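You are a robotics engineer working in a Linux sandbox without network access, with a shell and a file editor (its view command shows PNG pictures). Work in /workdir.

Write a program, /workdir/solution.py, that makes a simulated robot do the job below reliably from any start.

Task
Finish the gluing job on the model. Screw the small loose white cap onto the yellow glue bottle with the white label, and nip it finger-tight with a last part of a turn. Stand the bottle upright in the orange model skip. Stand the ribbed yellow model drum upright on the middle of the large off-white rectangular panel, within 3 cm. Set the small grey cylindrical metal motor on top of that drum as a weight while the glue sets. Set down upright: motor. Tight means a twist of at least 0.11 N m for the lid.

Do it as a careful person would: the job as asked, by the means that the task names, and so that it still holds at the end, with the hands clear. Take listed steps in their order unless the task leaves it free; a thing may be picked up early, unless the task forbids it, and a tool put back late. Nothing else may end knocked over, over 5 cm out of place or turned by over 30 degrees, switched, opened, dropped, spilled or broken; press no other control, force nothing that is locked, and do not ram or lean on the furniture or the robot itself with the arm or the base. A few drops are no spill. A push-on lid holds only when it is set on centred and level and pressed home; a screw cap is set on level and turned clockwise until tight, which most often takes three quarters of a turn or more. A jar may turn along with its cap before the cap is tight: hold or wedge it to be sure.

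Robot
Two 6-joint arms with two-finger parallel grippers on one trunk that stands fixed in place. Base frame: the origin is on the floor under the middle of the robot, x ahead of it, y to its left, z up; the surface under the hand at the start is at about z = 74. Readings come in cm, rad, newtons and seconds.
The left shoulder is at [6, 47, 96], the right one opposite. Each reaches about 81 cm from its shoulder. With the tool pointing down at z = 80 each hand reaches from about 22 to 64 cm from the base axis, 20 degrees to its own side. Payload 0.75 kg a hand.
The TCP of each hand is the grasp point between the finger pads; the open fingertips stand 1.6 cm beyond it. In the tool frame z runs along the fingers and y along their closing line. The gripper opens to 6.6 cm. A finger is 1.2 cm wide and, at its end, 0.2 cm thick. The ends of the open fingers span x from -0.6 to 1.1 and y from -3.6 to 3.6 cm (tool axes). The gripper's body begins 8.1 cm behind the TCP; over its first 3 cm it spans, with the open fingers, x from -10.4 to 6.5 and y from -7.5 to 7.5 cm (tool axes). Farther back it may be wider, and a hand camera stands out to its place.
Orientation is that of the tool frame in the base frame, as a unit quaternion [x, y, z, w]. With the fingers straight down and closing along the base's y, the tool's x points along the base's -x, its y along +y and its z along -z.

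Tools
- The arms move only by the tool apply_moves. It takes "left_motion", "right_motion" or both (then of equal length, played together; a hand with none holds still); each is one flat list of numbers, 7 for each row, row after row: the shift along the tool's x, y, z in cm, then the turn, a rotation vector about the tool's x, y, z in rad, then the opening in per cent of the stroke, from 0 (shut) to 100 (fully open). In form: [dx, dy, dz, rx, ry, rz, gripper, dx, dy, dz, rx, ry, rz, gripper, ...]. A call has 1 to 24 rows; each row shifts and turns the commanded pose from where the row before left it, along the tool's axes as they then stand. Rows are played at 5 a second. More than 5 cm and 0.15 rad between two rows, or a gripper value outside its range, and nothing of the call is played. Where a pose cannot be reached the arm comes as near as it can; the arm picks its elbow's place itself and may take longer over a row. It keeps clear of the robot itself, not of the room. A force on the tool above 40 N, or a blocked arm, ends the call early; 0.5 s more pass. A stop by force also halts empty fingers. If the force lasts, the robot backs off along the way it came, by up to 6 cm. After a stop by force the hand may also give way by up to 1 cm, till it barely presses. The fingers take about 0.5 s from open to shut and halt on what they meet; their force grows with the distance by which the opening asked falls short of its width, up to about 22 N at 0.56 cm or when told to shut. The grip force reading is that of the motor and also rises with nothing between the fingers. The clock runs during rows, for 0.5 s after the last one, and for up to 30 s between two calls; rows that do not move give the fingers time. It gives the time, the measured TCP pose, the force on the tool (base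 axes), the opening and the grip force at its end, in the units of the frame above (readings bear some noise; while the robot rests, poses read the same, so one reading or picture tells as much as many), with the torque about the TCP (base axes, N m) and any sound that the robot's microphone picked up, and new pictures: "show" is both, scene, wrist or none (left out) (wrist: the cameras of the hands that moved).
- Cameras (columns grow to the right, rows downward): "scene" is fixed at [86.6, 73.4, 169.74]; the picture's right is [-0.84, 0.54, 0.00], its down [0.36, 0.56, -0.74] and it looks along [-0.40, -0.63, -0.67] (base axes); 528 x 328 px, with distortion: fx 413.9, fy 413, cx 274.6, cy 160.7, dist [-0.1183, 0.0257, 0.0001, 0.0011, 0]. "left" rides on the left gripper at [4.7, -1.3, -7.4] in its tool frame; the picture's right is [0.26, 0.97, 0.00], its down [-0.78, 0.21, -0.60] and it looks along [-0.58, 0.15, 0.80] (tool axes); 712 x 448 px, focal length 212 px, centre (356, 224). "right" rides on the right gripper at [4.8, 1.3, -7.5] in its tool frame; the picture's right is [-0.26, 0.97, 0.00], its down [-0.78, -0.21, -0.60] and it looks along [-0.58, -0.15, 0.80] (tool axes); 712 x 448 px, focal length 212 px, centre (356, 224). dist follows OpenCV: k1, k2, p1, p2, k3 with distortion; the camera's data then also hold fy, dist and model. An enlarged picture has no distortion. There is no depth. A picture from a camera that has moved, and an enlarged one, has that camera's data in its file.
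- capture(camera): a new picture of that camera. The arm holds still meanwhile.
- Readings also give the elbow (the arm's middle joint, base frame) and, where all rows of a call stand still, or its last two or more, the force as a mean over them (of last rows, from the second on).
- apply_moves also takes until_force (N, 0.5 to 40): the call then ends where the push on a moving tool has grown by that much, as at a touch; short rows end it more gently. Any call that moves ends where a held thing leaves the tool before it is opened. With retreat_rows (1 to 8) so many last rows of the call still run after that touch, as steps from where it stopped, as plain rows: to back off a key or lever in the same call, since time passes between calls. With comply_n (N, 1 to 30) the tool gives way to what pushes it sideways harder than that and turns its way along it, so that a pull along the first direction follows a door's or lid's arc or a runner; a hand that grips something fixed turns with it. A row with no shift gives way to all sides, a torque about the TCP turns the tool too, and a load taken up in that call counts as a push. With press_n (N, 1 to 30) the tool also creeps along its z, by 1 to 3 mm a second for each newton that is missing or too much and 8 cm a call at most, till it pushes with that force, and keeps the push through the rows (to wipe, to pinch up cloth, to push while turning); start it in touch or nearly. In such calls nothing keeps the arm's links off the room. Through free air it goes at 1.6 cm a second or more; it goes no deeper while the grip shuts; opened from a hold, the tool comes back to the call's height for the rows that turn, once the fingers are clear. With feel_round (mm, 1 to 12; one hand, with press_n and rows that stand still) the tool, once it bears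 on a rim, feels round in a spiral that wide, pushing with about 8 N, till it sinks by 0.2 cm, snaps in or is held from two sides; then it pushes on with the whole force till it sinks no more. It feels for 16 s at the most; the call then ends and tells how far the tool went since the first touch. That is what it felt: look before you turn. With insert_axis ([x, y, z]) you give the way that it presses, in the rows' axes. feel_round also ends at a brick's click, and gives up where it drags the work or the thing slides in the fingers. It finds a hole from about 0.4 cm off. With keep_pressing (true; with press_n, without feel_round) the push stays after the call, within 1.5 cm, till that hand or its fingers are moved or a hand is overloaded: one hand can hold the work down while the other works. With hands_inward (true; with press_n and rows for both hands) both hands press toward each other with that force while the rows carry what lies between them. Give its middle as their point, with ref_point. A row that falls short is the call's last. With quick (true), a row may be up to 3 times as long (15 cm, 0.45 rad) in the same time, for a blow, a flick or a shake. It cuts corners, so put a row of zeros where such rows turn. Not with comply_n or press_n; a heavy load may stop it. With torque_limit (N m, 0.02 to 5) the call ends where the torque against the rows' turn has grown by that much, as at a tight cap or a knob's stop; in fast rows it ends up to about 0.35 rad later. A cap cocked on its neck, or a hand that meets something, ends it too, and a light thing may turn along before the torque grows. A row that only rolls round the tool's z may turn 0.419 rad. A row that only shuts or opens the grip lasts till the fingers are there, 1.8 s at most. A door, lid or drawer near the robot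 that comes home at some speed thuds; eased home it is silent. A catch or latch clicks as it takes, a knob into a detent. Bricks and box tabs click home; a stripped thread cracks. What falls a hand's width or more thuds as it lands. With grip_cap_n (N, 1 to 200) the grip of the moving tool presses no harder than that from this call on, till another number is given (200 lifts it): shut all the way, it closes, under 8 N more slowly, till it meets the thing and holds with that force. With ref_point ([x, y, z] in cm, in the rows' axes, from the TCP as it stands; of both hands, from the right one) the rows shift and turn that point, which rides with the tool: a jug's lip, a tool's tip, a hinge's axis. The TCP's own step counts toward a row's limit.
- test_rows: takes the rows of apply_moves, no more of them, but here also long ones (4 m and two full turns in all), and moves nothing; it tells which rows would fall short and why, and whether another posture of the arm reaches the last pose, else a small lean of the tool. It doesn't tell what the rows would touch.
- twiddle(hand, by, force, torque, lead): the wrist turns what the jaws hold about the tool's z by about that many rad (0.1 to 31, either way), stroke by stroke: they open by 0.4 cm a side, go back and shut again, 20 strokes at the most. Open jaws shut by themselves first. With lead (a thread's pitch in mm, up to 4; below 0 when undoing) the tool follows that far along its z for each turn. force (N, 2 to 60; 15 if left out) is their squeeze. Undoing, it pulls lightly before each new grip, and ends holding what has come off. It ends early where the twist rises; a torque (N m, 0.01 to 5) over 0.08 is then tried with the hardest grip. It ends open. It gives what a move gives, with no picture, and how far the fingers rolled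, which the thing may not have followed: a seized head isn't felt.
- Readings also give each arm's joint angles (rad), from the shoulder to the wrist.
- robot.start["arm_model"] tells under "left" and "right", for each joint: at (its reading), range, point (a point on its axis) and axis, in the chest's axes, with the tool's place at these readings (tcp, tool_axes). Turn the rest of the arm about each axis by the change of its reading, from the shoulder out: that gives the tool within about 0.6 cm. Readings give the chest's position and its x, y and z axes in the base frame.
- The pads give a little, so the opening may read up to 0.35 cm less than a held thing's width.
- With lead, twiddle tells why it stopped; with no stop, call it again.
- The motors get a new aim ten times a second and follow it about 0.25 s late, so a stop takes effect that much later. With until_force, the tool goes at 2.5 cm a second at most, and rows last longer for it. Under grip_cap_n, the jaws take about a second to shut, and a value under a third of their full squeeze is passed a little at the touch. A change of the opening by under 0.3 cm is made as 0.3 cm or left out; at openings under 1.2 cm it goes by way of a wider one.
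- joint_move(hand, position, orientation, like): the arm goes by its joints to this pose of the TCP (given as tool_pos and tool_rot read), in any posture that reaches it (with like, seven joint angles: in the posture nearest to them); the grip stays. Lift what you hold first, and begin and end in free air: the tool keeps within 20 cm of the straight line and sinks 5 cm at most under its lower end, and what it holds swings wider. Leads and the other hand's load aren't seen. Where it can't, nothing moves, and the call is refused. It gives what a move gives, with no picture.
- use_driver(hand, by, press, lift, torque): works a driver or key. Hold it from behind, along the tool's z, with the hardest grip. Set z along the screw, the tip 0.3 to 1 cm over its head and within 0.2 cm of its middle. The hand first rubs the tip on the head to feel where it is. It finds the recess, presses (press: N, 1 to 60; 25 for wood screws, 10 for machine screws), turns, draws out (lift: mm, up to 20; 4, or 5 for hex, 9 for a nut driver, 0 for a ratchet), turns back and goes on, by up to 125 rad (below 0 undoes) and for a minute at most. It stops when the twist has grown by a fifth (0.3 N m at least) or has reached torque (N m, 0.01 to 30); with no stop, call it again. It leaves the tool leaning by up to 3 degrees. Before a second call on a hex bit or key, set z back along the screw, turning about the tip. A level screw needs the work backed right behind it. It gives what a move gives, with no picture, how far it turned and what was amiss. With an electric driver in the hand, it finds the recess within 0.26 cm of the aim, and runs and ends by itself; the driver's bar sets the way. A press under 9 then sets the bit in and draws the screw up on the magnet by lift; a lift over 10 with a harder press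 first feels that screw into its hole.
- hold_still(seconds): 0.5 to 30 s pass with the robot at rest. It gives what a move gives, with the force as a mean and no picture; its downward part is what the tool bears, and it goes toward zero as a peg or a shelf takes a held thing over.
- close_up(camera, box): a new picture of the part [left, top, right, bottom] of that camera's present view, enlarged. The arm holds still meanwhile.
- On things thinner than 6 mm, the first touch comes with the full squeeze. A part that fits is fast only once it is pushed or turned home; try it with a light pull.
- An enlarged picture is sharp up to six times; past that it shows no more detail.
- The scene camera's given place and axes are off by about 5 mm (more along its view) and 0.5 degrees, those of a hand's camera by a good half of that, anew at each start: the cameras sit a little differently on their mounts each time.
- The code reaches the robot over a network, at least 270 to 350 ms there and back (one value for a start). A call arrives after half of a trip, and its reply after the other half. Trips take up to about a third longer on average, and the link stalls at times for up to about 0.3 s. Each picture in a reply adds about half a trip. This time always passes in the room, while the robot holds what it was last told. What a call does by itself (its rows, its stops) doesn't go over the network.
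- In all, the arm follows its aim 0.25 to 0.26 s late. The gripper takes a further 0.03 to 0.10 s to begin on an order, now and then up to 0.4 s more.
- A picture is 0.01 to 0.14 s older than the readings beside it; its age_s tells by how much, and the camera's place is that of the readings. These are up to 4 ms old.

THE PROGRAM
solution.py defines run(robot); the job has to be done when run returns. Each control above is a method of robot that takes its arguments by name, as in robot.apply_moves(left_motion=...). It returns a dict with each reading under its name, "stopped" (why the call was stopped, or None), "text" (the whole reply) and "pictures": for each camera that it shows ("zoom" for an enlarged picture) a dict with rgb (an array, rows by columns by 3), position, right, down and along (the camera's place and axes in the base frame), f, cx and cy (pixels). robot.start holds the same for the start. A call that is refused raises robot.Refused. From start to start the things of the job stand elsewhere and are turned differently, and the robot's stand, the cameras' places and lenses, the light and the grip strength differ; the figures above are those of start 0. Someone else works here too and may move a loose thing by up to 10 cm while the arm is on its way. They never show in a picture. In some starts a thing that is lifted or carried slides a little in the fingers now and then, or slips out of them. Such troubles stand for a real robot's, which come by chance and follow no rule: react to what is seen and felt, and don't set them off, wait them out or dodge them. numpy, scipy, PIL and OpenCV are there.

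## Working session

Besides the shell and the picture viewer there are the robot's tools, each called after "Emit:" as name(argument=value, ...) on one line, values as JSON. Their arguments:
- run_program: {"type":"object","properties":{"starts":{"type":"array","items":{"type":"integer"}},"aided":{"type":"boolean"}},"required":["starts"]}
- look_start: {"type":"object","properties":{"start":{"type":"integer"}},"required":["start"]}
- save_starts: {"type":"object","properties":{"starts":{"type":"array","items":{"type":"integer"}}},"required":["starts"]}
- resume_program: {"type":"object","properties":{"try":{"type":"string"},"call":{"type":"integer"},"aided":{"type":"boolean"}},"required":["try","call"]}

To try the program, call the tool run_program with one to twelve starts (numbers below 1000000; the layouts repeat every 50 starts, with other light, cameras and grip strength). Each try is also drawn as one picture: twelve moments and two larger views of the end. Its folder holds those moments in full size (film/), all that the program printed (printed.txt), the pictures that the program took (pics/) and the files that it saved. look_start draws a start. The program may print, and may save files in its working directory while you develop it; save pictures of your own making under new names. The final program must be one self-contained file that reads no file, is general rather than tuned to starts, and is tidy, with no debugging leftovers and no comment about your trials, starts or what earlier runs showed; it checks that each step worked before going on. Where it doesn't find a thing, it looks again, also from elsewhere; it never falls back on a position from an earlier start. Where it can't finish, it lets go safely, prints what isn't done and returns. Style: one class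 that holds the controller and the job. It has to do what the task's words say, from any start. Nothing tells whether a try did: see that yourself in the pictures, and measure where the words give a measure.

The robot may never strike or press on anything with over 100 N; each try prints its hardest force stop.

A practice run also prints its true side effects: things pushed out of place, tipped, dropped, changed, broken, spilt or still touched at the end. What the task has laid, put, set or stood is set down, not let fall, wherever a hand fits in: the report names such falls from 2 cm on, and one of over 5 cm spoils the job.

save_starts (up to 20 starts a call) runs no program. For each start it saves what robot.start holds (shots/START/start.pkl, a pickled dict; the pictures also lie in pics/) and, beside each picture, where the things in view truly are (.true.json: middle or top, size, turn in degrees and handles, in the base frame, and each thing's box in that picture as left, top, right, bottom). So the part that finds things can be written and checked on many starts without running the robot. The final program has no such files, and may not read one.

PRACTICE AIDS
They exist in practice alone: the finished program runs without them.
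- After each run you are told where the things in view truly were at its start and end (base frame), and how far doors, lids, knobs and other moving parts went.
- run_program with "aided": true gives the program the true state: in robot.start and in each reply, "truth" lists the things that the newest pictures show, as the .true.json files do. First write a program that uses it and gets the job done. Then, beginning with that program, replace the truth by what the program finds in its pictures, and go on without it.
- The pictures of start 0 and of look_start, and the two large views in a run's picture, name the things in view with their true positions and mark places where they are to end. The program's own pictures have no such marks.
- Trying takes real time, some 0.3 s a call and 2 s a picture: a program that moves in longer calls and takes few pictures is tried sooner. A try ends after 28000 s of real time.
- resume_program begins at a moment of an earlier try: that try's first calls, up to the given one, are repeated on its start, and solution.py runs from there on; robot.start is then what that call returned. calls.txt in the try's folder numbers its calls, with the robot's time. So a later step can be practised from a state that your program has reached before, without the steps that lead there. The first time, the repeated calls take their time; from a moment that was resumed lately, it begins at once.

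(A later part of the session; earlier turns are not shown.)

```bash
cd /workdir && cat src/g_ctrl.py
```

```text
# ---------------------------------------------------------------------------------------------
# The robot and its job

class Setback(Exception):
    """A step did not work out. The job looks at the bench again and goes on from what it finds."""


class GluingJob:
    def __init__(self, robot):
        self.robot = robot
        self.left, self.right = self.arms = [make_arm(name, robot.start) for name in ("left", "right")]
        self.reading = None
        self.take_readings(robot.start)
        for arm in self.arms:
            view = make_view(robot.start["pictures"][arm.name])
            position, axes, _ = read_pose(arm, arm.q)
            arm.camera, arm.camera_axes = (view.position - position) @ axes, axes.T @ view.axes
        self.scene_picture = robot.start["pictures"]["scene"]
        self.scene = make_view(self.scene_picture)
        self.bench_map = self.spots = None
        *self.things, self.neck = make_things()
        self.panel, self.skip, self.drum, self.bottle, self.motor, self.cap = self.things
        self.capped = False

    # Moving

    def take_readings(self, reply):
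        """Note where the joints stand; the pose readings are finer than those of the joints."""
        self.reading = reply
        for arm in self.arms:
            q = np.array(reply[arm.name + "_joint angles"])[JOINTS]
            position, axes, jacobian = read_pose(arm, q)
            read_axes = Rotation.from_quat(reply[arm.name + "_tool_rot"]).as_matrix()
            weights = np.array([0.1, 0.1, 0.1, 1, 1, 1])
            miss = np.r_[reply[arm.name + "_tool_pos"] - position, turn_vector(read_axes @ axes.T)] * weights
            jacobian = jacobian * weights[:, None]
            q = q + np.linalg.solve(jacobian.T @ jacobian + 0.3 * np.eye(6), jacobian.T @ miss)
            if arm.q is not None:
                arm.play = arm.play + arm.q - q
            arm.q, arm.width = q, reply[arm.name + "_grip_width"]

    def play_rows(self, arm, rows, aim=None, **options):
        """Play rows of six numbers with the arm's present opening. aim is where they lead the joints, and
        with what lead. Gives why the arm stopped early, or None."""
        percent = float(np.clip(100 * arm.opening / STROKE, 0, 100))
        for first in range(0, len(rows), 24):
            motion = [float(value) for row in rows[first:first + 24] for value in (*row, percent)]
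            reply = self.robot.apply_moves(**{arm.name + "_motion": motion}, **options)
            stopped = reply["stopped"] or ("out of reach" if "out of reach" in reply["text"] else None)
            if stopped:
                break
        arm.q, arm.play = aim or (arm.q, arm.play)
        self.take_readings(reply)
        if stopped or "press_n" in options:
            arm.play = SAG
        return stopped

    def follow(self, arm, path, touch=False):
        """Lead the joints along a path; in a short move through free air, learn their friction."""
        rows, play, run = rows_along(arm, path)
        reversed_, short = play * arm.play < -0.5 * arm.band ** 2, np.abs(path - arm.q).max() < 0.25
        stopped = self.play_rows(arm, rows, (path[-1], play))
        if stopped:
            raise Setback(f"the {arm.name} arm stopped: {stopped}")
        if not touch:
            shortfall = (path[-1] - arm.q) * np.sign(run) * reversed_ * short
            arm.band = np.clip(arm.band + 0.3 * shortfall, 0.5 * JOINT_PLAY, 1.8 * JOINT_PLAY)
            arm.play = np.where(np.abs(run) > 0.002, np.sign(run) * arm.band, np.clip(arm.play, -arm.band, arm.band))

    def relax(self, arm, play=np.zeros(6)):
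        """Take the push off a hand that bears on something, but for this lead of its joints."""
        (position, axes, _), (goal, goal_axes, _) = read_pose(arm, arm.q + arm.play), read_pose(arm, arm.q + play)
        row = np.r_[(goal - position) @ axes, turn_vector(axes.T @ goal_axes)] / 2
        self.play_rows(arm, [row, row], (arm.q, play))

    def roll(self, arm, angle, step, **options):
        """Turn the last joint alone. Gives why it stopped early, or None."""
        count = math.ceil(abs(angle) / step)
        aim = arm.q + [0, 0, 0, 0, 0, angle * np.sign(arm.axes[5] @ arm.tcp_axes[:, 2])], arm.play
        return self.play_rows(arm, [[0, 0, 0, 0, 0, angle / count]] * count, aim, **options)

    def pose(self, arm):
        return true_pose(arm, arm.q)[:2]

    def move(self, arm, *poses, step=2.5, touch=False):
        """Go straight from pose to pose, with a gentle start and stop."""
        poses = [self.pose(arm), *poses]
        spins = [turn_vector(after[1] @ before[1].T) for before, after in zip(poses, poses[1:])]
        way = np.cumsum([0] + [max(norm(after[0] - before[0]) / step, norm(spin) / 0.1, 1e-3)
                               for before, after, spin in zip(poses, poses[1:], spins)])
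        q, path = arm.q, []
        for stop in np.interp(eased(way[-1]) * way[-1], way, np.arange(len(way))):
            leg = min(int(stop), len(spins) - 1)
            (start, axes), end, part = poses[leg], poses[leg + 1][0], stop - leg
            q = solve_joints(arm, start + (end - start) * part, turn(spins[leg] * part) @ axes, q)
            path.append(q)
        self.follow(arm, path, touch)

    def settle(self, arm, position, axes, tolerance=0.15):
        """Go to a pose nearby, and again while friction leaves the hand short of it."""
        for _ in range(4):
            now, now_axes = self.pose(arm)
            if norm(now - position) < tolerance and norm(turn_vector(axes @ now_axes.T)[:2]) < 0.02:
                break
            self.move(arm, (position, axes), step=1.5)

    def bodies(self, *without):
        """The convex bodies of the things that are not in a hand."""
        return [body for thing in self.loose_things() if thing.position is not None
                and all(thing is not other for other in without) for body in bodies_of(thing)]

    def ground(self, *without, hand=()):
        """Height maps of all that a hand has to keep clear of, with the bodies of the other hand if given."""
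        return height_maps([PLATFORM, *self.bodies(*without), *hand])

    def ground_for(self, arm):
        return self.ground(hand=self.hand_in_place(self.other(arm)))

    def hand_in_place(self, arm):
        position, axes = self.pose(arm)
        return [position + body @ axes.T for body in hand_bodies(arm.width)]

    def other(self, arm):
        return self.left if arm is self.right else self.right

    def sweep(self, arm, goal):
        """Go to a posture by the joints. Rows cannot lead the wrist through its straight position, so that
        stretch is left to the robot's own joint move."""
        _, *crossing, _ = waypoints(arm.q, goal)
        if crossing:
            enter, leave = crossing
            self.follow(arm, joint_path(arm, arm.q, enter))
            position, axes, _ = read_pose(arm, leave)
            reply = self.robot.joint_move(hand=arm.name, position=position.tolist(), like=np.insert(leave, 2, 0).tolist(),
                                          orientation=Rotation.from_matrix(axes).as_quat().tolist())
            arm.q, arm.play = leave, SAG
            self.take_readings(reply)
        self.follow(arm, joint_path(arm, arm.q, goal))

    def travel(self, arm, position, axes):
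        """Bring a hand to a pose: up as far as needed, across by the joints, and down."""
        heights, points, (start, start_axes) = self.ground_for(arm)[2], points_with_load(arm), self.pose(arm)
        for level in BENCH_Z + np.array([10, 13, 16, 19, 22, 26, 30]):
            ends = [np.r_[place[:2], max(place[2], level)] for place in (start, position)]
            first = solve_joints(arm, ends[0], start_axes, arm.q)
            last = solve_joints(arm, ends[1], axes, posture(arm, ends[1], axes))
            stops = waypoints(first, last)
            poses = (true_pose(arm, q) for leg in zip(stops, stops[1:]) for q in joint_path(arm, *leg))
            if all(headroom(place + points @ turned.T, heights) > TRAVEL_HEIGHT for place, turned, _ in poses):
                break
        if ends[0][2] > start[2]:
            self.move(arm, (ends[0], start_axes))
        self.sweep(arm, last)
        if ends[1][2] > position[2]:
            self.move(arm, (position, axes))

    def park(self, arm):
        position = PARK * [1, arm.side, 1]
        if norm(self.pose(arm)[0] - position) > 3:
            self.travel(arm, position, tool_axes(bearing(arm, position)))

    def set_opening(self, arm, width):
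        arm.opening = width
        self.play_rows(arm, [[0] * 6])

    # Looking

    def hand_view(self, arm, picture):
        position, axes = self.pose(arm)
        view = make_view(picture, axes @ arm.camera_axes, position + axes @ arm.camera)
        for body in hand_bodies(arm.width)[:-len(HAND_BOXES)]:
            blank_out(view.clear, view, position + body @ axes.T, view.f * 0.012)
        return view

    def capture(self, arm):
        return self.hand_view(arm, self.robot.capture(camera=arm.name)["pictures"][arm.name])

    def scene_view(self, points):
        """An enlarged picture from the scene camera that holds these points, without the robot's arms."""
        local = (points - self.scene.position) @ make_view(self.scene_picture).axes
        rays = local[:, :2] / local[:, 2:]
        k1, k2 = self.scene_picture.get("dist", (0, 0))[:2]
        spread = np.minimum((rays ** 2).sum(1, keepdims=True), 1.0)
        pixels = self.scene.f * rays * (1 + k1 * spread + k2 * spread ** 2) + self.scene.centre
        picture = self.robot.close_up(camera="scene", box=zoom_box(pixels, self.scene.size))["pictures"]["zoom"]
        view = make_view(picture, self.scene.axes, self.scene.position)
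        for arm in self.arms:
            position, axes = self.pose(arm)
            wrist, elbow = position - WRIST_LENGTH * axes[:, 2], np.array(self.reading[arm.name + "_elbow"])
            links = [np.vstack([end + 4 * np.vstack([np.eye(3), -np.eye(3)]) for end in (elbow, joint)])
                     for joint in (wrist, arm.shoulder)]
            for body in links + self.hand_in_place(arm):
                blank_out(view.clear, view, body, view.f * 0.002)
        return view

    def scene_views(self):
        return [self.scene_view(on_bench(list(itertools.product(xs, ys)))) for xs, ys in SCENE_TILES]

    def hand_views(self, height):
        """Pictures of the bench from both hands, which then go back to rest."""
        views = []
        for arm in self.arms:
            for x, y, lean in LOOKOUTS:
                self.travel(arm, np.array([x, y * arm.side, height]), tool_axes(0, lean))
                views.append(self.look(arm))
            self.park(arm)
        return views

    def look(self, arm):
        """A picture from a hand, which also corrects what is known of the hand's pose."""
        view = self.capture(arm)
        cov = register(view, self.bench_map, 1.2)
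        if cov is not None:
            learn_pose(arm, view, cov)
            position, axes = self.pose(arm)
            view.position, view.axes = position + axes @ arm.camera, axes @ arm.camera_axes
        return view

    def map_bench(self):
        """Look over the bench with all three cameras, bring them into one frame and find the things."""
        shots = []
        for arm in self.arms:
            self.park(arm)
        for arm in self.arms:
            pictures = [self.robot.start["pictures"][arm.name]]
            for x, y, lean in LOOKOUTS:
                self.travel(arm, np.array([x, y * arm.side, LOOKOUT_Z]), tool_axes(0, lean))
                pictures.append(self.robot.capture(camera=arm.name)["pictures"][arm.name])
                shots.append((arm, arm.q, pictures[-1]))
            arm.camera = locate_camera(arm, [make_view(picture) for picture in pictures])
            self.park(arm)
        scene_views = self.scene_views()
        hand_views, now = [], [arm.q for arm in self.arms]
        for arm, arm.q, picture in shots:
            hand_views.append(self.hand_view(arm, picture))
        scene_map = merge_textures([bench_texture(view) for view in scene_views])
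        tilt = scene_tilt(self.scene, scene_map, [view for view in hand_views if register(view, scene_map, 4.0) is not None])
        for view in scene_views + [self.scene]:
            view.axes = tilt @ view.axes
        texture, seen = merge_textures([bench_texture(view) for view in scene_views])
        self.bench_map, matched = (texture, seen / 8), []
        for (arm, arm.q, _), view in zip(shots, hand_views):
            cov = register(view, self.bench_map, 4.0)
            if cov is not None:
                learn_pose(arm, view, cov)
                matched.append(view)
        self.left.q, self.right.q = now
        self.survey(scene_views + matched)
        bare = bare_bench(self.bench_map, matched) | (height_maps(self.bodies())[1] > BENCH_Z)
        room, inland = (ndimage.distance_transform_edt(area)[::16, ::16] * MAP_CELL
                        for area in (bare, ndimage.binary_fill_holes(bare)))
        self.spots = map_points(np.argwhere((room > 3.0) & (inland > 4.5)) * 16)
        self.bench_map = merge_textures([self.bench_map] + [bench_texture(view) for view in matched])

    def footing(self, thing, place):
        """A place at the height of what a thing would stand on there."""
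        for support, floor in ((self.panel, self.panel.height), (self.skip, SKIP_FLOOR)):
            if thing.round and support.position is not None:
                if (np.abs((place - support.position) @ support.axes)[:2] < support.half).all():
                    return on_bench(place, floor)
        return on_bench(place)

    def fit_among_others(self, thing, views, position, axes):
        """Fit a thing near a pose, leaving out what the round things before it hide."""
        others = [other for other in self.things if other is not thing and other.round and other.position is not None]
        top, open_views = position + thing.height * UP, []
        for view in views:
            nearer = [other for other in others
                      if norm(other.position + other.height * UP - view.position) < norm(top - view.position)]
            open_views.append(masked(view, [body for other in nearer for body in bodies_of(other)]))
        return fit_resting(open_views, thing, position, axes)

    def search(self, thing, views, near=None, lying=False):
        """Search the views for a thing, apart from the others. Gives the best telling fit, or None."""
        def allowed(places):
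            result = (np.abs(places - WORK_MIDDLE)[..., :2] < SEARCH_AREA).all(-1)
            if near is not None:
                result &= norm((places - near)[..., :2]) < 14
            for other in self.things:
                if other is not thing and thing.round and other.round and other.position is not None:
                    result &= norm((places - other.position - other.axes @ other.middle)[..., :2]) > other.half[0] + 0.5
            return result
        fits = []
        for place, yaw in likely_places(views, thing, allowed, lying)[:12 if near is None else 4]:
            foot = self.footing(thing, place)
            if lying:
                both = [self.fit_among_others(thing, views, foot + thing.half[0] * UP - axes @ thing.middle, axes)
                        for axes in (tool_axes(yaw, math.pi / 2), tool_axes(yaw, -math.pi / 2))]
                fits += [max(both, key=functools.partial(bung_sign, views, thing))] if thing is self.drum else both
            else:
                fits.append(self.fit_among_others(thing, views, foot, turn([0, 0, yaw])))
            if best_of(fits, SURE):
                break
        return best_of(fits, thing.telling)

    def find(self, thing, views, near=None):
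        """Fit a thing where it was last seen or where the job puts it, or else search for it."""
        poses = [] if thing.position is None else [(thing.position, thing.axes)]
        if thing.round and near is None and self.carrier(thing).position is not None and not self.in_place(thing):
            poses.append((self.goal(thing), np.eye(3)))
        fits = [self.fit_among_others(thing, views, *pose) for pose in poses]
        if near is not None and math.isnan(fits[0].score):
            return None if thing.round else SimpleNamespace(position=thing.position, axes=thing.axes, score=0.0)
        return best_of(fits, thing.telling) or self.search(thing, views, near) or best_of(fits, FAIR)
```

```bash
cd /workdir && cat src/h_job.py
```

```text
    def survey(self, views):
        """Find all things in the views; a tall one may have fallen over. Gives those that were not found."""
        lost = []
        for thing in self.things:
            fit = self.find(thing, views)
            if thing.position is not None and thing.height > 2 * thing.half[0] and not best_of([fit], SURE):
                fit = best_of([fit, self.search(thing, views, lying=True)], FAIR)
            if fit is None:
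                lost.append(thing)
            else:
                thing.position, thing.axes = fit.position, fit.axes
        return lost

    def loose_things(self):
        return [thing for thing in self.things if all(thing is not arm.held for arm in self.arms)]

    def watch(self, arm, *needed):
        """Look from a hand and bring up to date how it holds its load and where the things in view stand.
        The needed things have to be seen, and none may have been moved."""
        view = self.look(arm)
        if arm.held is not None:
            self.measure_load(arm, view)
        for thing in self.loose_things():
            wanted, fit = any(thing is other for other in needed), self.find(thing, [view], thing.position)
            if fit is None and wanted:
                raise Setback(f"the {thing.name} is not where it was")
            moved = fit is not None and norm(fit.position - thing.position) > 1.5
            if wanted or (moved and fit.score > SURE and view.matched):
                thing.position, thing.axes = fit.position, fit.axes
                if moved:
                    raise Setback(f"the {thing.name} has been moved")

    def measure_load(self, arm, view):
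        """Measure how a thing sits between the fingers; it may have slid or swung about the pads.
        Against a background of its own colour only a clear change counts."""
        thing, (position, axes) = arm.held, self.pose(arm)
        if not self.grips(arm, thing):
            raise Setback(f"the {thing.name} has slipped out of the fingers")
        thing.position, thing.axes = position + axes @ arm.load, axes @ arm.load_axes
        spread = np.zeros((6, 6))
        spread[:3, :3], spread[3:, 3:] = axes * [0.4, 0.1, 0.4], axes * [0.02, 0.08, 0.02]
        spread[:3, 3:] = np.cross(spread[3:, 3:].T, thing.position - position - axes @ PAD_POINT).T
        doubt = spread @ spread.T
        kept = fit_outline([view], thing, thing.position, thing.axes, 0.02 * doubt, 0.2)
        slides = (0.0,) if kept.score > SURE else np.arange(0, thing.height - arm.grasp.height + 1.2, 0.7)
        fit = best_of([fit_outline([view], thing, thing.position - slide * UP, thing.axes, doubt, 0.6) for slide in slides],
                      min(SURE, max(FAIR, kept.score) + 0.2))
        if fit is not None:
            slide, thing.position, thing.axes = norm(fit.position - thing.position), fit.position, fit.axes
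            arm.load, arm.load_axes = (fit.position - position) @ axes, axes.T @ fit.axes
            if slide > 0.8:
                raise Setback(f"the {thing.name} has slid in the fingers")

    def grips(self, arm, thing):
        return arm.opening == 0 and abs(arm.width - 2 * thing.half[0]) < 0.6

    # Handling things

    def grip(self, arm, thing, position, axes, tolerance=0.15):
        """Bring the open fingers exactly to a pose, and shut them on a thing."""
        self.settle(arm, position, axes, tolerance)
        if norm(self.pose(arm)[0] - position) > 0.8:
            raise Setback(f"the {arm.name} hand does not get to the {thing.name}")
        self.set_opening(arm, 0.0)
        if not self.grips(arm, thing):
            raise Setback(f"the fingers have missed the {thing.name}")

    def reach_for(self, thing, grasp):
        """Put the open fingers round a thing, and shut them."""
        arm = grasp.arm
        position, axes = grasp_pose(grasp, grip_spot(thing))
        hover = hover_height(thing, grasp) * UP
        arm.opening = grasp.width
        self.travel(arm, position + hover, axes)
        self.watch(arm, thing)
        position, axes = grasp_pose(grasp, grip_spot(thing))
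        self.settle(arm, position + hover, axes, 0.4)
        self.move(arm, (position + 0.8 * UP, axes), step=1.5)
        self.watch(arm, thing)
        self.grip(arm, thing, *grasp_pose(grasp, grip_spot(thing)))

    def pick_up(self, thing, grasp):
        arm = grasp.arm
        self.reach_for(thing, grasp)
        position, axes = self.pose(arm)
        arm.held, arm.grasp = thing, grasp
        arm.load, arm.load_axes = (thing.position - position) @ axes, axes.T @ thing.axes
        arm.load[1] = 0.0
        self.move(arm, (position + (CARRY_HEIGHT + 0.3) * UP, axes), step=1.0, touch=True)
        self.watch(arm)

    def carry_pose(self, grasp, foot, swing):
        """The tool's pose at which its load is upright at a place."""
        arm = grasp.arm
        axes = tool_axes(bearing(arm, foot) + swing, grasp.lean)
        axes = turn(np.cross(axes @ arm.load_axes[:, 2], UP)) @ axes
        return foot - axes @ arm.load, axes

    def carry(self, grasp, goal, *needed):
        """Carry the load to above a goal, round the other things rather than over them, and look on the
        way. goal is a function, as each look may correct it."""
        arm = grasp.arm
        for _ in range(10):
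            path = self.carry_path(grasp, goal())
            self.move(arm, *path[:7])
            self.watch(arm, *(needed if len(path) <= 7 else ()))
            if len(path) <= 7:
                return
        raise Setback(f"the {arm.held.name} did not get to its place")

    def carry_path(self, grasp, goal):
        arm = grasp.arm
        ground = [heights + EXTRA_HEIGHT * (heights > BENCH_Z) for heights in self.ground_for(arm)]
        start, axes, points = arm.held.position, self.pose(arm)[1], points_with_load(arm)
        swing = wrap(math.atan2(-axes[0, 1], axes[1, 1]) - bearing(arm, start))
        detours = norm(self.spots - on_bench(start)) + norm(self.spots - on_bench(goal)) - norm((goal - start)[:2])
        best = None
        for via in [(start + goal) / 2, *self.spots[(detours > 0.5) & (detours < 10)][::3]]:
            corners = on_bench([start, via, goal])
            way = np.r_[0, np.cumsum(norm(np.diff(corners, axis=0)) + 1e-6)]
            stops = np.linspace(0, way[-1], int(max(way[-1] / 2, abs(grasp.swing - swing) / 0.15)) + 2)
            feet = np.array([np.interp(stops, way, column) for column in corners.T]).T
            poses = [self.carry_pose(grasp, foot, angle)
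                     for foot, angle in zip(feet, np.linspace(swing, grasp.swing, len(feet)))]
            lifts = np.array([CARRY_HEIGHT - headroom(place + points @ turned.T, ground[int(2 < stop < way[-1] - 2)])
                              for (place, turned), stop in zip(poses, stops)])
            lifts = ndimage.maximum_filter1d(lifts, 3)
            poses = [(place + lift * UP, turned) for (place, turned), lift in zip(poses, lifts)]
            cost = way[-1] * np.mean(1 + 0.1 * lifts ** 2) + 100 * any(strain(arm, *pose) == math.inf for pose in poses)
            if best is None or cost < best[0]:
                best = cost, poses
        return best[1]

    def set_down(self, grasp, foot):
        """Stand the load at a place below it, let go and rise."""
        arm = grasp.arm
        position, axes = self.carry_pose(grasp, foot, grasp.swing)
        self.settle(arm, np.r_[position[:2], self.pose(arm)[0][2]], axes, 0.3)
        self.move(arm, (position + 0.7 * UP, axes), step=1.5)
        self.measure_load(arm, self.look(arm))
        position, axes = self.carry_pose(grasp, foot, grasp.swing)
        self.settle(arm, position + 0.6 * UP, axes, 0.2)
        self.move(arm, (position - 0.3 * UP, axes), step=0.6, touch=True)
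        self.leave_load(grasp, foot[2], np.eye(3))

    def leave_load(self, grasp, level, axes):
        """Let go of a load that rests with its foot at this level, rise, and see that it stays."""
        arm, thing = grasp.arm, grasp.arm.held
        position, hand_axes = self.pose(arm)
        thing.position, thing.axes = np.r_[(position + hand_axes @ arm.load)[:2], level], axes
        self.let_go(arm, grasp.width, hover_height(thing, grasp))
        self.watch(arm, thing)

    def let_go(self, arm, width, rise):
        position, axes = self.pose(arm)
        arm.held = None
        self.relax(arm)
        self.set_opening(arm, width)
        self.move(arm, (position + rise * UP, axes), step=1.5, touch=True)

    def plan_transfer(self, thing, start, goal, ground=None):
        """The best pair of grasps, of one arm and one lean, that takes a thing from start to goal."""
        best = SimpleNamespace(cost=math.inf)
        ground = ground or self.ground(thing)
        for arm in self.arms:
            for lean in LEANS:
                cost = 3 * abs(lean)
                if cost >= best.cost:
                    break
                take = best_grasp(arm, thing, lean, start, ground)
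                if cost + take.cost < best.cost:
                    leave = best_grasp(arm, thing, lean, goal, ground)
                    if cost + take.cost + leave.cost < best.cost:
                        best = SimpleNamespace(cost=cost + take.cost + leave.cost, take=take, leave=leave)
        return best

    def transfer(self, thing, plan, goal, *needed):
        self.park(self.other(plan.take.arm))
        self.pick_up(thing, plan.take)
        self.carry(plan.leave, goal, *needed)
        self.set_down(plan.leave, goal())

    def deliver(self, thing):
        """Bring a thing to its goal, or to a place on the way from which another grasp takes it there."""
        start, goal = thing.position, self.goal(thing)
        for other, place in itertools.product(self.movable(thing), (start, goal)):
            if norm((other.position - place)[:2]) < other.half[0] + (place is goal) * (thing.half[0] + 0.7):
                return self.make_room(thing, ELBOW_ROOM, place)
        ground = self.ground(thing)
        best, stop = self.plan_transfer(thing, start, goal, ground), None
        cost = best.cost
        spots = self.free_spots(thing)[::2]
        detours = 0.03 * (norm(spots - start) + norm(spots - goal) - norm(goal - start))
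        for index in np.argsort(detours):
            if RELAY_COST + detours[index] < cost and norm(spots[index] - start) > 3:
                first = self.plan_transfer(thing, start, spots[index], ground)
                total = RELAY_COST + detours[index] + first.cost
                total += self.plan_transfer(thing, spots[index], goal, ground).cost if total < cost else 0
                if total < cost:
                    cost, best, stop = total, first, spots[index]
        if cost == math.inf:
            self.make_room(thing, ELBOW_ROOM, start, goal)
        elif stop is None:
            self.transfer(thing, best, lambda: self.goal(thing), self.carrier(thing))
        else:
            self.transfer(thing, best, lambda: stop)

    def movable(self, thing):
        """The things of the job that may be moved out of a thing's way."""
        return [other for other in self.things if other.round and other is not thing and other is not self.carrier(thing)
                and not lies(other.axes) and (self.carrier(other) is thing or not self.in_place(other))]

    def make_room(self, thing, room, *places):
        """Move away what stands nearest to the places at which a thing has to be handled."""
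        def distance(points):
            return np.min([norm((points - place)[..., :2]) for place in places], axis=0)
        for other in sorted(self.movable(thing), key=lambda other: distance(other.position)):
            spots = self.free_spots(other)
            spots = spots[distance(spots) > room]
            if distance(other.position) < room and len(spots):
                spots = spots[np.argsort(norm(spots - other.position))[:24:2]]
                plan, spot = min(((self.plan_transfer(other, other.position, spot), spot) for spot in spots),
                                 key=lambda option: option[0].cost + 0.03 * norm(option[1] - other.position))
                if plan.cost < math.inf:
                    return self.transfer(other, plan, lambda: spot)
        raise Setback(f"there is no room to move the {thing.name}")
```

```bash
cd /workdir && cat src/i_cap.py src/j_main.py; cat dev.py
```

```text
    # Capping

    def plan_capping(self):
        """The best place to cap the bottle at, with the grasps of the hand that holds it and of the hand
        that turns the cap, and the moves that bring bottle and cap to where these hands can take them."""
        bottle, ground, options = self.bottle, self.ground(self.bottle, self.cap), []
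        for holder in self.arms:
            for site in [bottle.position, *self.free_spots(bottle)]:
                top = site + (NECK_TOP + 1) * UP
                cost = strain(self.other(holder), top, tool_axes(0)) + strain(self.other(holder), top + 4 * UP, tool_axes(0))
                if cost < math.inf:
                    hold = best_grasp(holder, bottle, HOLD_LEAN, site, ground, HOLD_HEIGHT)
                    distance = norm(site - bottle.position)
                    options.append((cost / 2 + hold.cost + 0.02 * distance + RELAY_COST * (distance > 0), site, hold))
        best = SimpleNamespace(cost=math.inf)
        for cost, site, hold in sorted(options, key=lambda option: option[0])[:25]:
            if cost < best.cost:
                move = None if site is bottle.position else self.plan_transfer(bottle, bottle.position, site)
                cost += 0 if move is None else move.cost / 2
            if cost < best.cost:
                plan = self.plan_cap(site, hold)
                if cost + plan.cost < best.cost:
                    best, best.cost, best.bottle_move = plan, cost + plan.cost, move
        return best

    def plan_cap(self, site, hold):
        """Where the cap has to stand to be taken from straight above while the other hand holds the bottle."""
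        cap, capper, home = self.cap, self.other(hold.arm), self.bottle.position
        if self.in_place(cap):
            return SimpleNamespace(cost=0.0, site=site, hold=hold, cap_move=None)
        position, axes = grasp_pose(hold, site)
        self.bottle.position = site
        ground = self.ground(cap, hand=[position + body @ axes.T for body in hand_bodies(hold.width)])
        options = []
        for spot in [cap.position, *self.free_spots(cap)]:
            if norm(spot - site) < 22 or spot is cap.position:
                take = best_grasp(capper, cap, 0.0, spot, ground)
                options.append((take.cost + 0.03 * norm(spot - site) + RELAY_COST * (spot is not cap.position), spot, take))
        best = SimpleNamespace(cost=math.inf)
        for cost, spot, take in sorted(options, key=lambda option: option[0])[:6]:
            if cost < best.cost:
                move = None if spot is cap.position else self.plan_transfer(cap, cap.position, spot)
                cost += 0 if move is None else move.cost / 2
                if cost < best.cost:
                    best = SimpleNamespace(cost=cost, site=site, hold=hold, spot=spot, take=take, cap_move=move)
        self.bottle.position = home
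        return best

    def free_spots(self, thing):
        """Places on the bare bench where a thing can rest well apart from the others."""
        room = thing.grip_height if lies(thing.axes) else thing.half[0]
        taken = ndimage.distance_transform_edt(self.ground(thing)[0] <= BENCH_Z) * MAP_CELL < room + 1.5
        return self.spots[~taken[cells_of(self.spots)]]

    def hold_bottle(self, grasp):
        """Take the standing bottle from the side. A level hand sees no bench, so it steers by the bottle."""
        arm, bottle = grasp.arm, self.bottle
        arm.opening = grasp.width
        steep = tool_axes(bearing(arm, bottle.position), 0.6)
        self.travel(arm, bottle.position + 7 * UP - 10 * steep[:, 2], steep)
        self.watch(arm, bottle)
        foot = bottle.position
        position, axes = grasp_pose(grasp, foot)
        self.travel(arm, position + 7 * UP, axes)
        for lift in (3.0, 0.8):
            self.settle(arm, position + lift * UP, axes, 0.4)
            foot = self.find_neck(self.capture(arm), foot, 0.3)
            position, axes = grasp_pose(grasp, foot)
        self.grip(arm, bottle, position, axes)
        self.relax(arm, SAG / 2)

    def find_neck(self, view, foot, height_doubt):
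        """Where a view puts the foot of the bottle, by the yellow part above its label."""
        fit = fit_outline([view], self.neck, foot, np.eye(3), np.diag([0.5, 0.5, height_doubt, 0.01, 0.01, 0]) ** 2, 0.6)
        if not fit.score > self.neck.telling:
            raise Setback("the bottle is not where it was")
        return fit.position

    def capping_grasp(self, hold):
        """The grasp of the cap on the neck, rolled so that its strokes keep clear of the holding hand."""
        arm, foot = self.other(hold.arm), self.bottle.position
        swing = wrap(bearing(hold.arm, foot) + hold.swing - bearing(arm, foot))
        limit = arm.limits[5, 1] - FREE_ROLL - 0.11
        return SimpleNamespace(arm=arm, lean=0.0, swing=np.clip(swing, -limit, limit) + FREE_ROLL, width=3.4)

    def set_cap_on(self, grasp):
        """Centre the cap just over the neck, feel it down onto the thread and leave it there."""
        arm = grasp.arm

        def over_neck(gap):
            return self.carry_pose(grasp, self.bottle.position + (NECK_TOP + gap) * UP, grasp.swing)
        for attempt in range(12):
            self.move(arm, over_neck(0.4), step=0.6)
            self.watch(arm, self.bottle)
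            if norm((self.cap.position - self.bottle.position)[:2]) < 0.18 + 0.02 * attempt:
                self.play_rows(arm, [[0] * 6] * 3, press_n=8, feel_round=4)
                position, axes = self.pose(arm)
                if (position + axes @ arm.load - self.bottle.position)[2] < NECK_TOP - 0.5 * CAP_DEPTH:
                    arm.held, self.cap.position, self.cap.axes = None, self.goal(self.cap), np.eye(3)
                    return
            self.move(arm, over_neck(1.3), step=0.8, touch=True)
        raise Setback("the cap did not go onto the neck")

    def stroke_start(self, grasp):
        foot = self.bottle.position
        return foot + (NECK_TOP - 0.7 + FINGERTIP) * UP, tool_axes(bearing(grasp.arm, foot) + grasp.swing)

    def tighten(self, grasp):
        """Turn the cap clockwise, stroke by stroke, till its twist stops the wrist; then nip it with a fresh grip."""
        arm, start, snug = grasp.arm, self.stroke_start(grasp), False
        for _ in range(16):
            self.relax(arm)
            self.set_opening(arm, grasp.width)
            self.roll(arm, turn_vector(self.pose(arm)[1].T @ start[1])[2], 0.3)
            self.grip(arm, self.cap, *start, tolerance=0.3)
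            if not snug:
                snug = self.roll(arm, 2 * FREE_ROLL, 0.1, torque_limit=STOP_TORQUE) or self.twist(arm) > TIGHT_TORQUE
            elif self.nip(arm):
                return
            else:
                snug = False
        raise Setback("the cap does not get tight")

    def nip(self, arm):
        """Turn on in small steps till the twist is firm or the fingers slip. Gives whether the cap is tight."""
        for _ in range(10):
            self.roll(arm, 0.035, 0.035)
            if self.twist(arm) > FIRM_TORQUE:
                break
        self.take_readings(self.robot.hold_still(seconds=0.5))
        return self.twist(arm) > TIGHT_TORQUE

    def twist(self, arm):
        """The torque against a clockwise turn of a hand that points down."""
        return self.reading[arm.name + "_wrist_torque"][2]

    def cap_bottle(self):
        """Bring bottle and cap to where both hands can work, or if they are there, screw the cap on."""
        bottle, cap = self.bottle, self.cap
        plan = self.plan_capping()
        if plan.cost == math.inf:
            return self.make_room(cap, 2 * ELBOW_ROOM, cap.position, bottle.position)
        if plan.bottle_move is not None:
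            return self.transfer(bottle, plan.bottle_move, lambda: plan.site)
        if plan.cap_move is not None:
            return self.transfer(cap, plan.cap_move, lambda: plan.spot)
        holder, grasp = plan.hold.arm, self.capping_grasp(plan.hold)
        self.park(grasp.arm)
        self.hold_bottle(plan.hold)
        if self.in_place(cap):
            grasp.arm.opening = grasp.width
            position, axes = self.stroke_start(grasp)
            self.travel(grasp.arm, position + 3 * UP, axes)
            self.watch(grasp.arm, bottle)
        else:
            self.pick_up(cap, plan.take)
            self.carry(grasp, lambda: bottle.position + NECK_TOP * UP, bottle)
            self.set_cap_on(grasp)
        self.tighten(grasp)
        self.capped, self.things = True, self.things[:-1]
        bottle.parts[1] = cap.parts[0] + (NECK_TOP - CAP_DEPTH - 0.3) * UP
        bottle.height = bottle.parts[1][:, 2].max()
        self.let_go(grasp.arm, grasp.width, 4.0)
        self.park(grasp.arm)
        self.let_go(holder, STROKE, 7.0)
        self.park(holder)

    # The job

    def carrier(self, thing):
        """What a thing is to end on or in."""
        return {"cap": self.bottle, "bottle": self.skip, "drum": self.panel, "motor": self.drum}[thing.name]

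    def goal(self, thing):
        carrier = self.carrier(thing)
        height = {"cap": NECK_TOP - CAP_DEPTH, "bottle": SKIP_FLOOR}.get(thing.name, carrier.height)
        return carrier.position + height * UP

    def in_place(self, thing):
        if thing.position is None or self.carrier(thing).position is None:
            return False
        offset = thing.position - self.goal(thing)
        return abs(offset[2]) < 0.5 and norm(offset) < (1.0 if self.carrier(thing).round else 2.0)

    def open_steps(self):
        """What is not done yet, in its order."""
        steps = [(not lies(thing.axes), f"stand the {thing.name} up again", functools.partial(self.stand_up, thing))
                 for thing in self.things]
        steps += [(self.capped, "screw the cap on", self.cap_bottle)]
        steps += [(self.in_place(thing), f"stand the {thing.name} on the {self.carrier(thing).name}",
                   functools.partial(self.deliver, thing)) for thing in (self.bottle, self.drum, self.motor)]
        return [(words, step) for done, words, step in steps if not done]

    def stand_up(self, thing):
        """Stand up a thing that has fallen over, or where no grasp allows that, turn it so that one does."""
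        ground, spot, heading = self.ground(thing), grip_spot(thing), math.atan2(*thing.axes[1::-1, 2])
        grasps = [make_grasp(arm, thing, lean, wrap(heading - bearing(arm, spot)), thing.half[0], spot, ground)
                  for arm in self.arms for lean in (RAISING_LEAN, *LEANS)]
        grasp = min(grasps, key=lambda grasp: grasp.cost + (grasp.lean != RAISING_LEAN) * (RELAY_COST + abs(grasp.lean)))
        if grasp.cost == math.inf:
            return self.make_room(thing, ELBOW_ROOM, spot)
        self.park(self.other(grasp.arm))
        self.pick_up(thing, grasp)
        self.put_aside(grasp.arm)

    def put_aside(self, arm):
        """Stand the load on a free place nearby."""
        thing, ground, lean = arm.held, self.ground_for(arm), arm.grasp.lean
        spots = self.free_spots(thing)
        spots = [self.footing(thing, thing.position)] if not len(spots) else spots[np.argsort(norm(spots - thing.position))]
        if lies(thing.axes) and lean != RAISING_LEAN:
            return self.lay_down(arm, spots[:60], ground)
        lean += lies(thing.axes) * math.pi / 2
        arm.grasp, spot = min(((best_grasp(arm, thing, lean, spot, ground), spot) for spot in spots[:60]),
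                              key=lambda option: option[0].cost + 0.15 * norm(option[1] - thing.position))
        if lies(thing.axes):
            self.travel(arm, *self.carry_pose(arm.grasp, spot + 2 * CARRY_HEIGHT * UP, arm.grasp.swing))
            self.watch(arm)
        self.carry(arm.grasp, lambda: spot)
        self.set_down(arm.grasp, spot)

    def lay_down(self, arm, spots, ground):
        """Lay the load down on one of the spots, turned so that it can be stood up from there."""
        thing, options = arm.held, []
        for spot, swing in itertools.product(spots, np.radians([-130, -100, 100, 130])):
            grasp, later = (make_grasp(arm, thing, lean, swing, thing.half[0], spot, ground)
                            for lean in (arm.grasp.lean, RAISING_LEAN))
            options.append((grasp.cost + min(later.cost, 10) + 0.15 * norm(spot - thing.position), grasp, spot))
        _, grasp, spot = min(options, key=lambda option: option[0])
        position, axes = grasp_pose(grasp, spot)
        self.travel(arm, position + CARRY_HEIGHT * UP, axes)
        self.watch(arm)
        gap = headroom(np.vstack(bodies_of(thing)), ground[0])
        self.move(arm, (self.pose(arm)[0] - (gap + 0.3) * UP, axes), step=0.6, touch=True)
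        self.leave_load(grasp, BENCH_Z + thing.half[0], tool_axes(bearing(arm, spot) + grasp.swing, math.pi / 2))

    def clear_hands(self):
        """Stand down what a hand still holds, and bring both hands to rest, the upper one first."""
        for arm in sorted(self.arms, key=lambda arm: -self.pose(arm)[0][2]):
            thing = arm.held
            if thing is not None:
                self.take_readings(self.robot.hold_still(seconds=1.0))
                if self.grips(arm, thing):
                    self.put_aside(arm)
                else:
                    thing.position, thing.axes, arm.held = self.footing(thing, thing.position), np.eye(3), None
            if arm.opening == 0:
                self.let_go(arm, min(STROKE, arm.width + 2.4), 5.0)
            self.park(arm)

    def take_stock(self):
        """Find all things anew with all three cameras; look again from lower down if any is missing."""
        self.clear_hands()
        views = self.hand_views(LOOKOUT_Z) + self.scene_views()
        if self.survey(views):
            close = self.hand_views(LOOKOUT_Z - 7)
            lost = self.survey(views + close) and self.survey(close)
            if lost:
                raise Setback("not found: " + ", ".join(thing.name for thing in lost))

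    def work(self):
        """Take the open steps in their order, and take stock after each setback and at the end.
        Gives whether the job was then seen to be done."""
        setbacks = collections.Counter()
        known = all(thing.position is not None for thing in self.things)
        for _ in range(MOST_STEPS):
            try:
                if not known or not self.open_steps():
                    self.take_stock()
                    if not self.open_steps():
                        return True
                known = True
                self.open_steps()[0][1]()
            except (Setback, self.robot.Refused) as setback:
                print("Setback:", setback)
                known = False
                setbacks[str(setback)] += 1
                if setbacks[str(setback)] >= MOST_REPEATS:
                    break
        return False

    def run(self):
        with contextlib.suppress(Setback, self.robot.Refused):
            self.map_bench()
        if self.spots is not None and self.work():
            return
        for _ in range(3):
            with contextlib.suppress(Setback, self.robot.Refused):
                self.clear_hands()
        print("Not done:", "; ".join(words for words, _ in self.open_steps()) or "the last look at the finished work")


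def run(robot):
    GluingJob(robot).run()
import sys,pickle,time; sys.path.insert(0,'/workdir')
import job
from job import *
np.set_printoptions(precision=2,suppress=True,linewidth=170)
NAMES={'bottle':'glue bottle','cap':'lid','drum':'yellow model drum','motor':'drive motor','panel':'spare floor panel','skip':'model skip'}
LAST=[]
def dump_last(name='last.pkl'):
    pickle.dump(LAST,open(name,'wb')); a,f=LAST[-1]; print('last fit',a[1].name,a[2],f.position,f.score); overlay(a[0][0],[(a[1],f.position,f.axes)],'last.png')
class Spy:
    """passes calls on, keeps the truth and a log"""
    def __init__(s,robot):
        s.r=robot; s.start=robot.start; s.Refused=robot.Refused; s.truth={}; s.n=0; s.keep(robot.start)
    def keep(s,r):
        for t in r.get('truth',None) or []:
            o=s.truth.get(t['name'])
            if o and t['name'] in NAMES.values() and (norm(np.subtract(o['centre'],t['centre']))>1 or abs(o['tilt']-t['tilt'])>4): print('      truth',s.n,t['name'],o['centre'],'>',t['centre'],'tilt',t['tilt'])
            s.truth[t['name']]=t
    def __getattr__(s,name):
        f=getattr(s.r,name)
        def g(**k):
            r=f(**k); s.n+=1; s.keep(r); s.last=r
            if r.get('stopped') or r.get('sound') or 'sound' in r['text']: print('      call',s.n,name,'STOP',r.get('stopped'),[l for l in r['text'].split('\n') if 'sound' in l or 'heard' in l])
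            return r
        return g
def overlay(v,items,name):
    im=v.rgb.copy(); k=2 if im.shape[1]<600 else 1.5
    im[v.clear==0]=im[v.clear==0]//2+np.array([0,0,40],np.uint8)
    im=cv2.resize(im,None,fx=k,fy=k,interpolation=cv2.INTER_CUBIC)
    for th,pos,ax in items:
        pts,n=outline(v,th,pos,ax,120)
        for p in (project(v,pos+pts@ax.T)+0.5)*k-0.5: cv2.circle(im,(int(round(p[0])),int(round(p[1]))),1,(255,0,255),-1)
    cv2.imwrite(name,im[...,::-1])
def where(J,arm): 
    p,a=J.pose(arm); return '%s %s z%s'%(arm.name,p,a[:,2])
def save(J,name):
    r=J.robot; J.robot=None; pickle.dump(J,open(name,'wb')); J.robot=r; print('saved',name,'at call',r.n)
def load(robot,name):
    J=pickle.load(open(name,'rb')); J.robot=Spy(robot)
    for t,n in zip(J.things+[J.neck],make_things()):
        vars(t).update({k:v for k,v in vars(n).items() if k not in('position','axes') and not(k in vars(t) and t.name=='bottle' and getattr(J,'capped',0))})
    return J
def trace(J,pics=True):
    """print what the looks give and save overlays"""
    R=J.robot; cls=type(J); st={'i':0}
    if getattr(cls,'_traced',False): return
    cls._traced=True
    look0=cls.look; reg0=job.register; fit0=job.fit_outline
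    def look(self,arm):
        b=self.pose(arm); s=arm.seen_at; v=look0(self,arm); st['v']=v; st['i']+=1; st['items']=[]; a=self.pose(arm)
        print('  look',st['i'],'call',self.robot.n,arm.name,a[0],'REG FAILED' if arm.seen_at is s else 'shift %s %.1fdeg'%(a[0]-b[0],np.degrees(norm(turn_vector(a[1]@b[1].T)))))
        return v
    ml0=cls.measure_load
    def measure_load(self,arm,view):
        l=arm.load.copy(); th=arm.held
        try: ml0(self,arm,view)
        finally:
            if pics: overlay(view,[(th,th.position,th.axes)],'o%02d_load.png'%st['i'])
        t=self.robot.truth.get(NAMES[th.name],{})
        print('    load',th.name,arm.load,'d',arm.load-l,'tilt',np.degrees(np.cross(UP,th.axes[:,2]))[:2],'z %.2f'%th.position[2],'true',t.get('foot_top_z'),t.get('tilt'),'score %.2f'%st['fit'].score,'w',arm.width,'all',[round(float(f.score),2) for a,f in LAST[-6:] if a[1] is th and a[0][0] is view])
    def fit_outline(*a):
        st['fit']=fit0(*a); LAST[:]=LAST[-5:]+[(a,st['fit'])]; return st['fit']
    job.fit_outline=fit_outline
    w0=cls.watch
    def watch(self,arm,*needed):
        old={t.name:t.position.copy() for t in self.loose_things() if t.position is not None}; m=None
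        try: m=w0(self,arm,*needed)
        finally:
            if pics: overlay(st['v'],[(t,t.position,t.axes) for t in self.things if t.position is not None],'o%02d.png'%st['i'])
            for t in self.loose_things():
                if t.name in old and norm(t.position-old[t.name])>0: print('    seen',t.name,t.position,'d',(t.position-old[t.name])[:2],'true',self.robot.truth.get(NAMES[t.name],{}).get('centre'))
        return m
    fn0=cls.find_neck
    def find_neck(self,view,foot,*a):
        try: return fn0(self,view,foot,*a)
        finally:
            f=st['fit']; st['i']+=1; print('    neck call',self.robot.n,f.position,'d',f.position-foot,'score %.2f'%f.score,'cam',view.position)
            if pics: overlay(view,[(self.neck,f.position,f.axes)],'o%02d_neck.png'%st['i'])
    cls.find_neck=find_neck
    cls.look,cls.measure_load,cls.watch=look,measure_load,watch
def handpic(J,name,pts):
    v=J.scene_view(pts); im=cv2.resize(v.rgb,None,fx=2,fy=2,interpolation=cv2.INTER_CUBIC)
    for H in J.arms:
        p,a=J.pose(H)
        for b in hand_bodies(H.width): cv2.polylines(im,[cv2.convexHull((project(v,p+b@a.T)*2+.5).astype(np.int32))],True,(0,255,255))
    cv2.imwrite(name,im[...,::-1])

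def tr(R,n):
    t=R.truth[NAMES[n]]; return '%s %s z%s yaw %s tilt %s %s'%(n,t['centre'][:2],t['foot_top_z'],t['yaw'],t['tilt'],{k:v for k,v in t.items() if k not in('name','centre','size','yaw','tilt','foot_top_z','box')} or '')
def say(r): print('   >>',' | '.join(l for l in r['text'].split('\n') if not l.startswith(('left_','right_','chest','time_s','truth')))[:500])
def devrun(robot,pics=False,J=None):
    import io,contextlib,traceback
    R=Spy(robot) if J is None else J.robot; J=J or GluingJob(R); trace(J,pics); cls=type(J); brief=[]; tot=np.zeros(2)
    def wrapm(name,sv=False):
        f=getattr(cls,name)
        def g(self,*a,**k):
            if sv: save(self,'J%03d.pkl'%self.robot.n)
            d=' '.join(getattr(x,'name','') for x in a); print('==',name,d,'call',self.robot.n,'t',self.reading['time_s'])
            if name=='transfer':
                p=a[1]; s='%s %s l%d c%.1f %s>%s'%(a[0].name,p.take.arm.name[0],np.degrees(p.take.lean),p.cost,a[0].position[:2].round(),a[2]()[:2].round()); print('  ',s); brief.append(s)
            try: r=f(self,*a,**k)
            except (Setback,self.robot.Refused) as e:
                if not getattr(e,'seen',0):
                    e.seen=1; brief.append('!! %s @%d: %s'%(name,self.robot.n,e)); print(brief[-1]); traceback.print_exc(file=sys.stdout)
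                    pickle.dump(LAST,open('last%03d.pkl'%self.robot.n,'wb'))
                raise
            if name in('set_cap_on','take_stock','stand_up','lay_down'): brief.append('%s@%d'%(name+(' '+d if name=='stand_up' else ''),self.robot.n))
            if name=='tighten': brief.append('tighten@%d cap%d bottle%d T%.2f'%(self.robot.n,*tot,self.twist(a[0].arm)))
            return r
        setattr(cls,name,g)
    for n in('cap_bottle','deliver','take_stock','stand_up'): wrapm(n,True)
    for n in('transfer','hold_bottle','pick_up','carry','set_down','set_cap_on','tighten','put_aside','make_room','lay_down'): wrapm(n)
    roll0=cls.roll
    def roll(self,arm,angle,step,**k):
        def rel(): T=self.robot.truth; return np.array([T['lid']['yaw']-T['glue bottle']['yaw'],T['glue bottle']['yaw']]) if 'lid' in T and 'glue bottle' in T else np.zeros(2)
        b=rel(); r=roll0(self,arm,angle,step,**k); tot[:]+=(rel()-b+180)%360-180
        if angle>0: print('    roll %.2f'%angle,'stop' if r else '','T',self.twist(arm),tot,'q6 %.2f'%arm.q[5],'grip',self.reading[arm.name+'_grip_force'],'tip',self.pose(arm)[0]-self.bottle.position-FINGERTIP*UP)
        return r
    cls.roll=roll
    with open('log.txt','w') as f, contextlib.redirect_stdout(f):
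        try: J.run() if J.bench_map is None else J.work()
        except Exception as e: traceback.print_exc(file=f); brief.append('CRASH %r'%e); save(J,'crash.pkl')
    print(' | '.join(brief)); print('open:',[w for w,_ in J.open_steps()])
```

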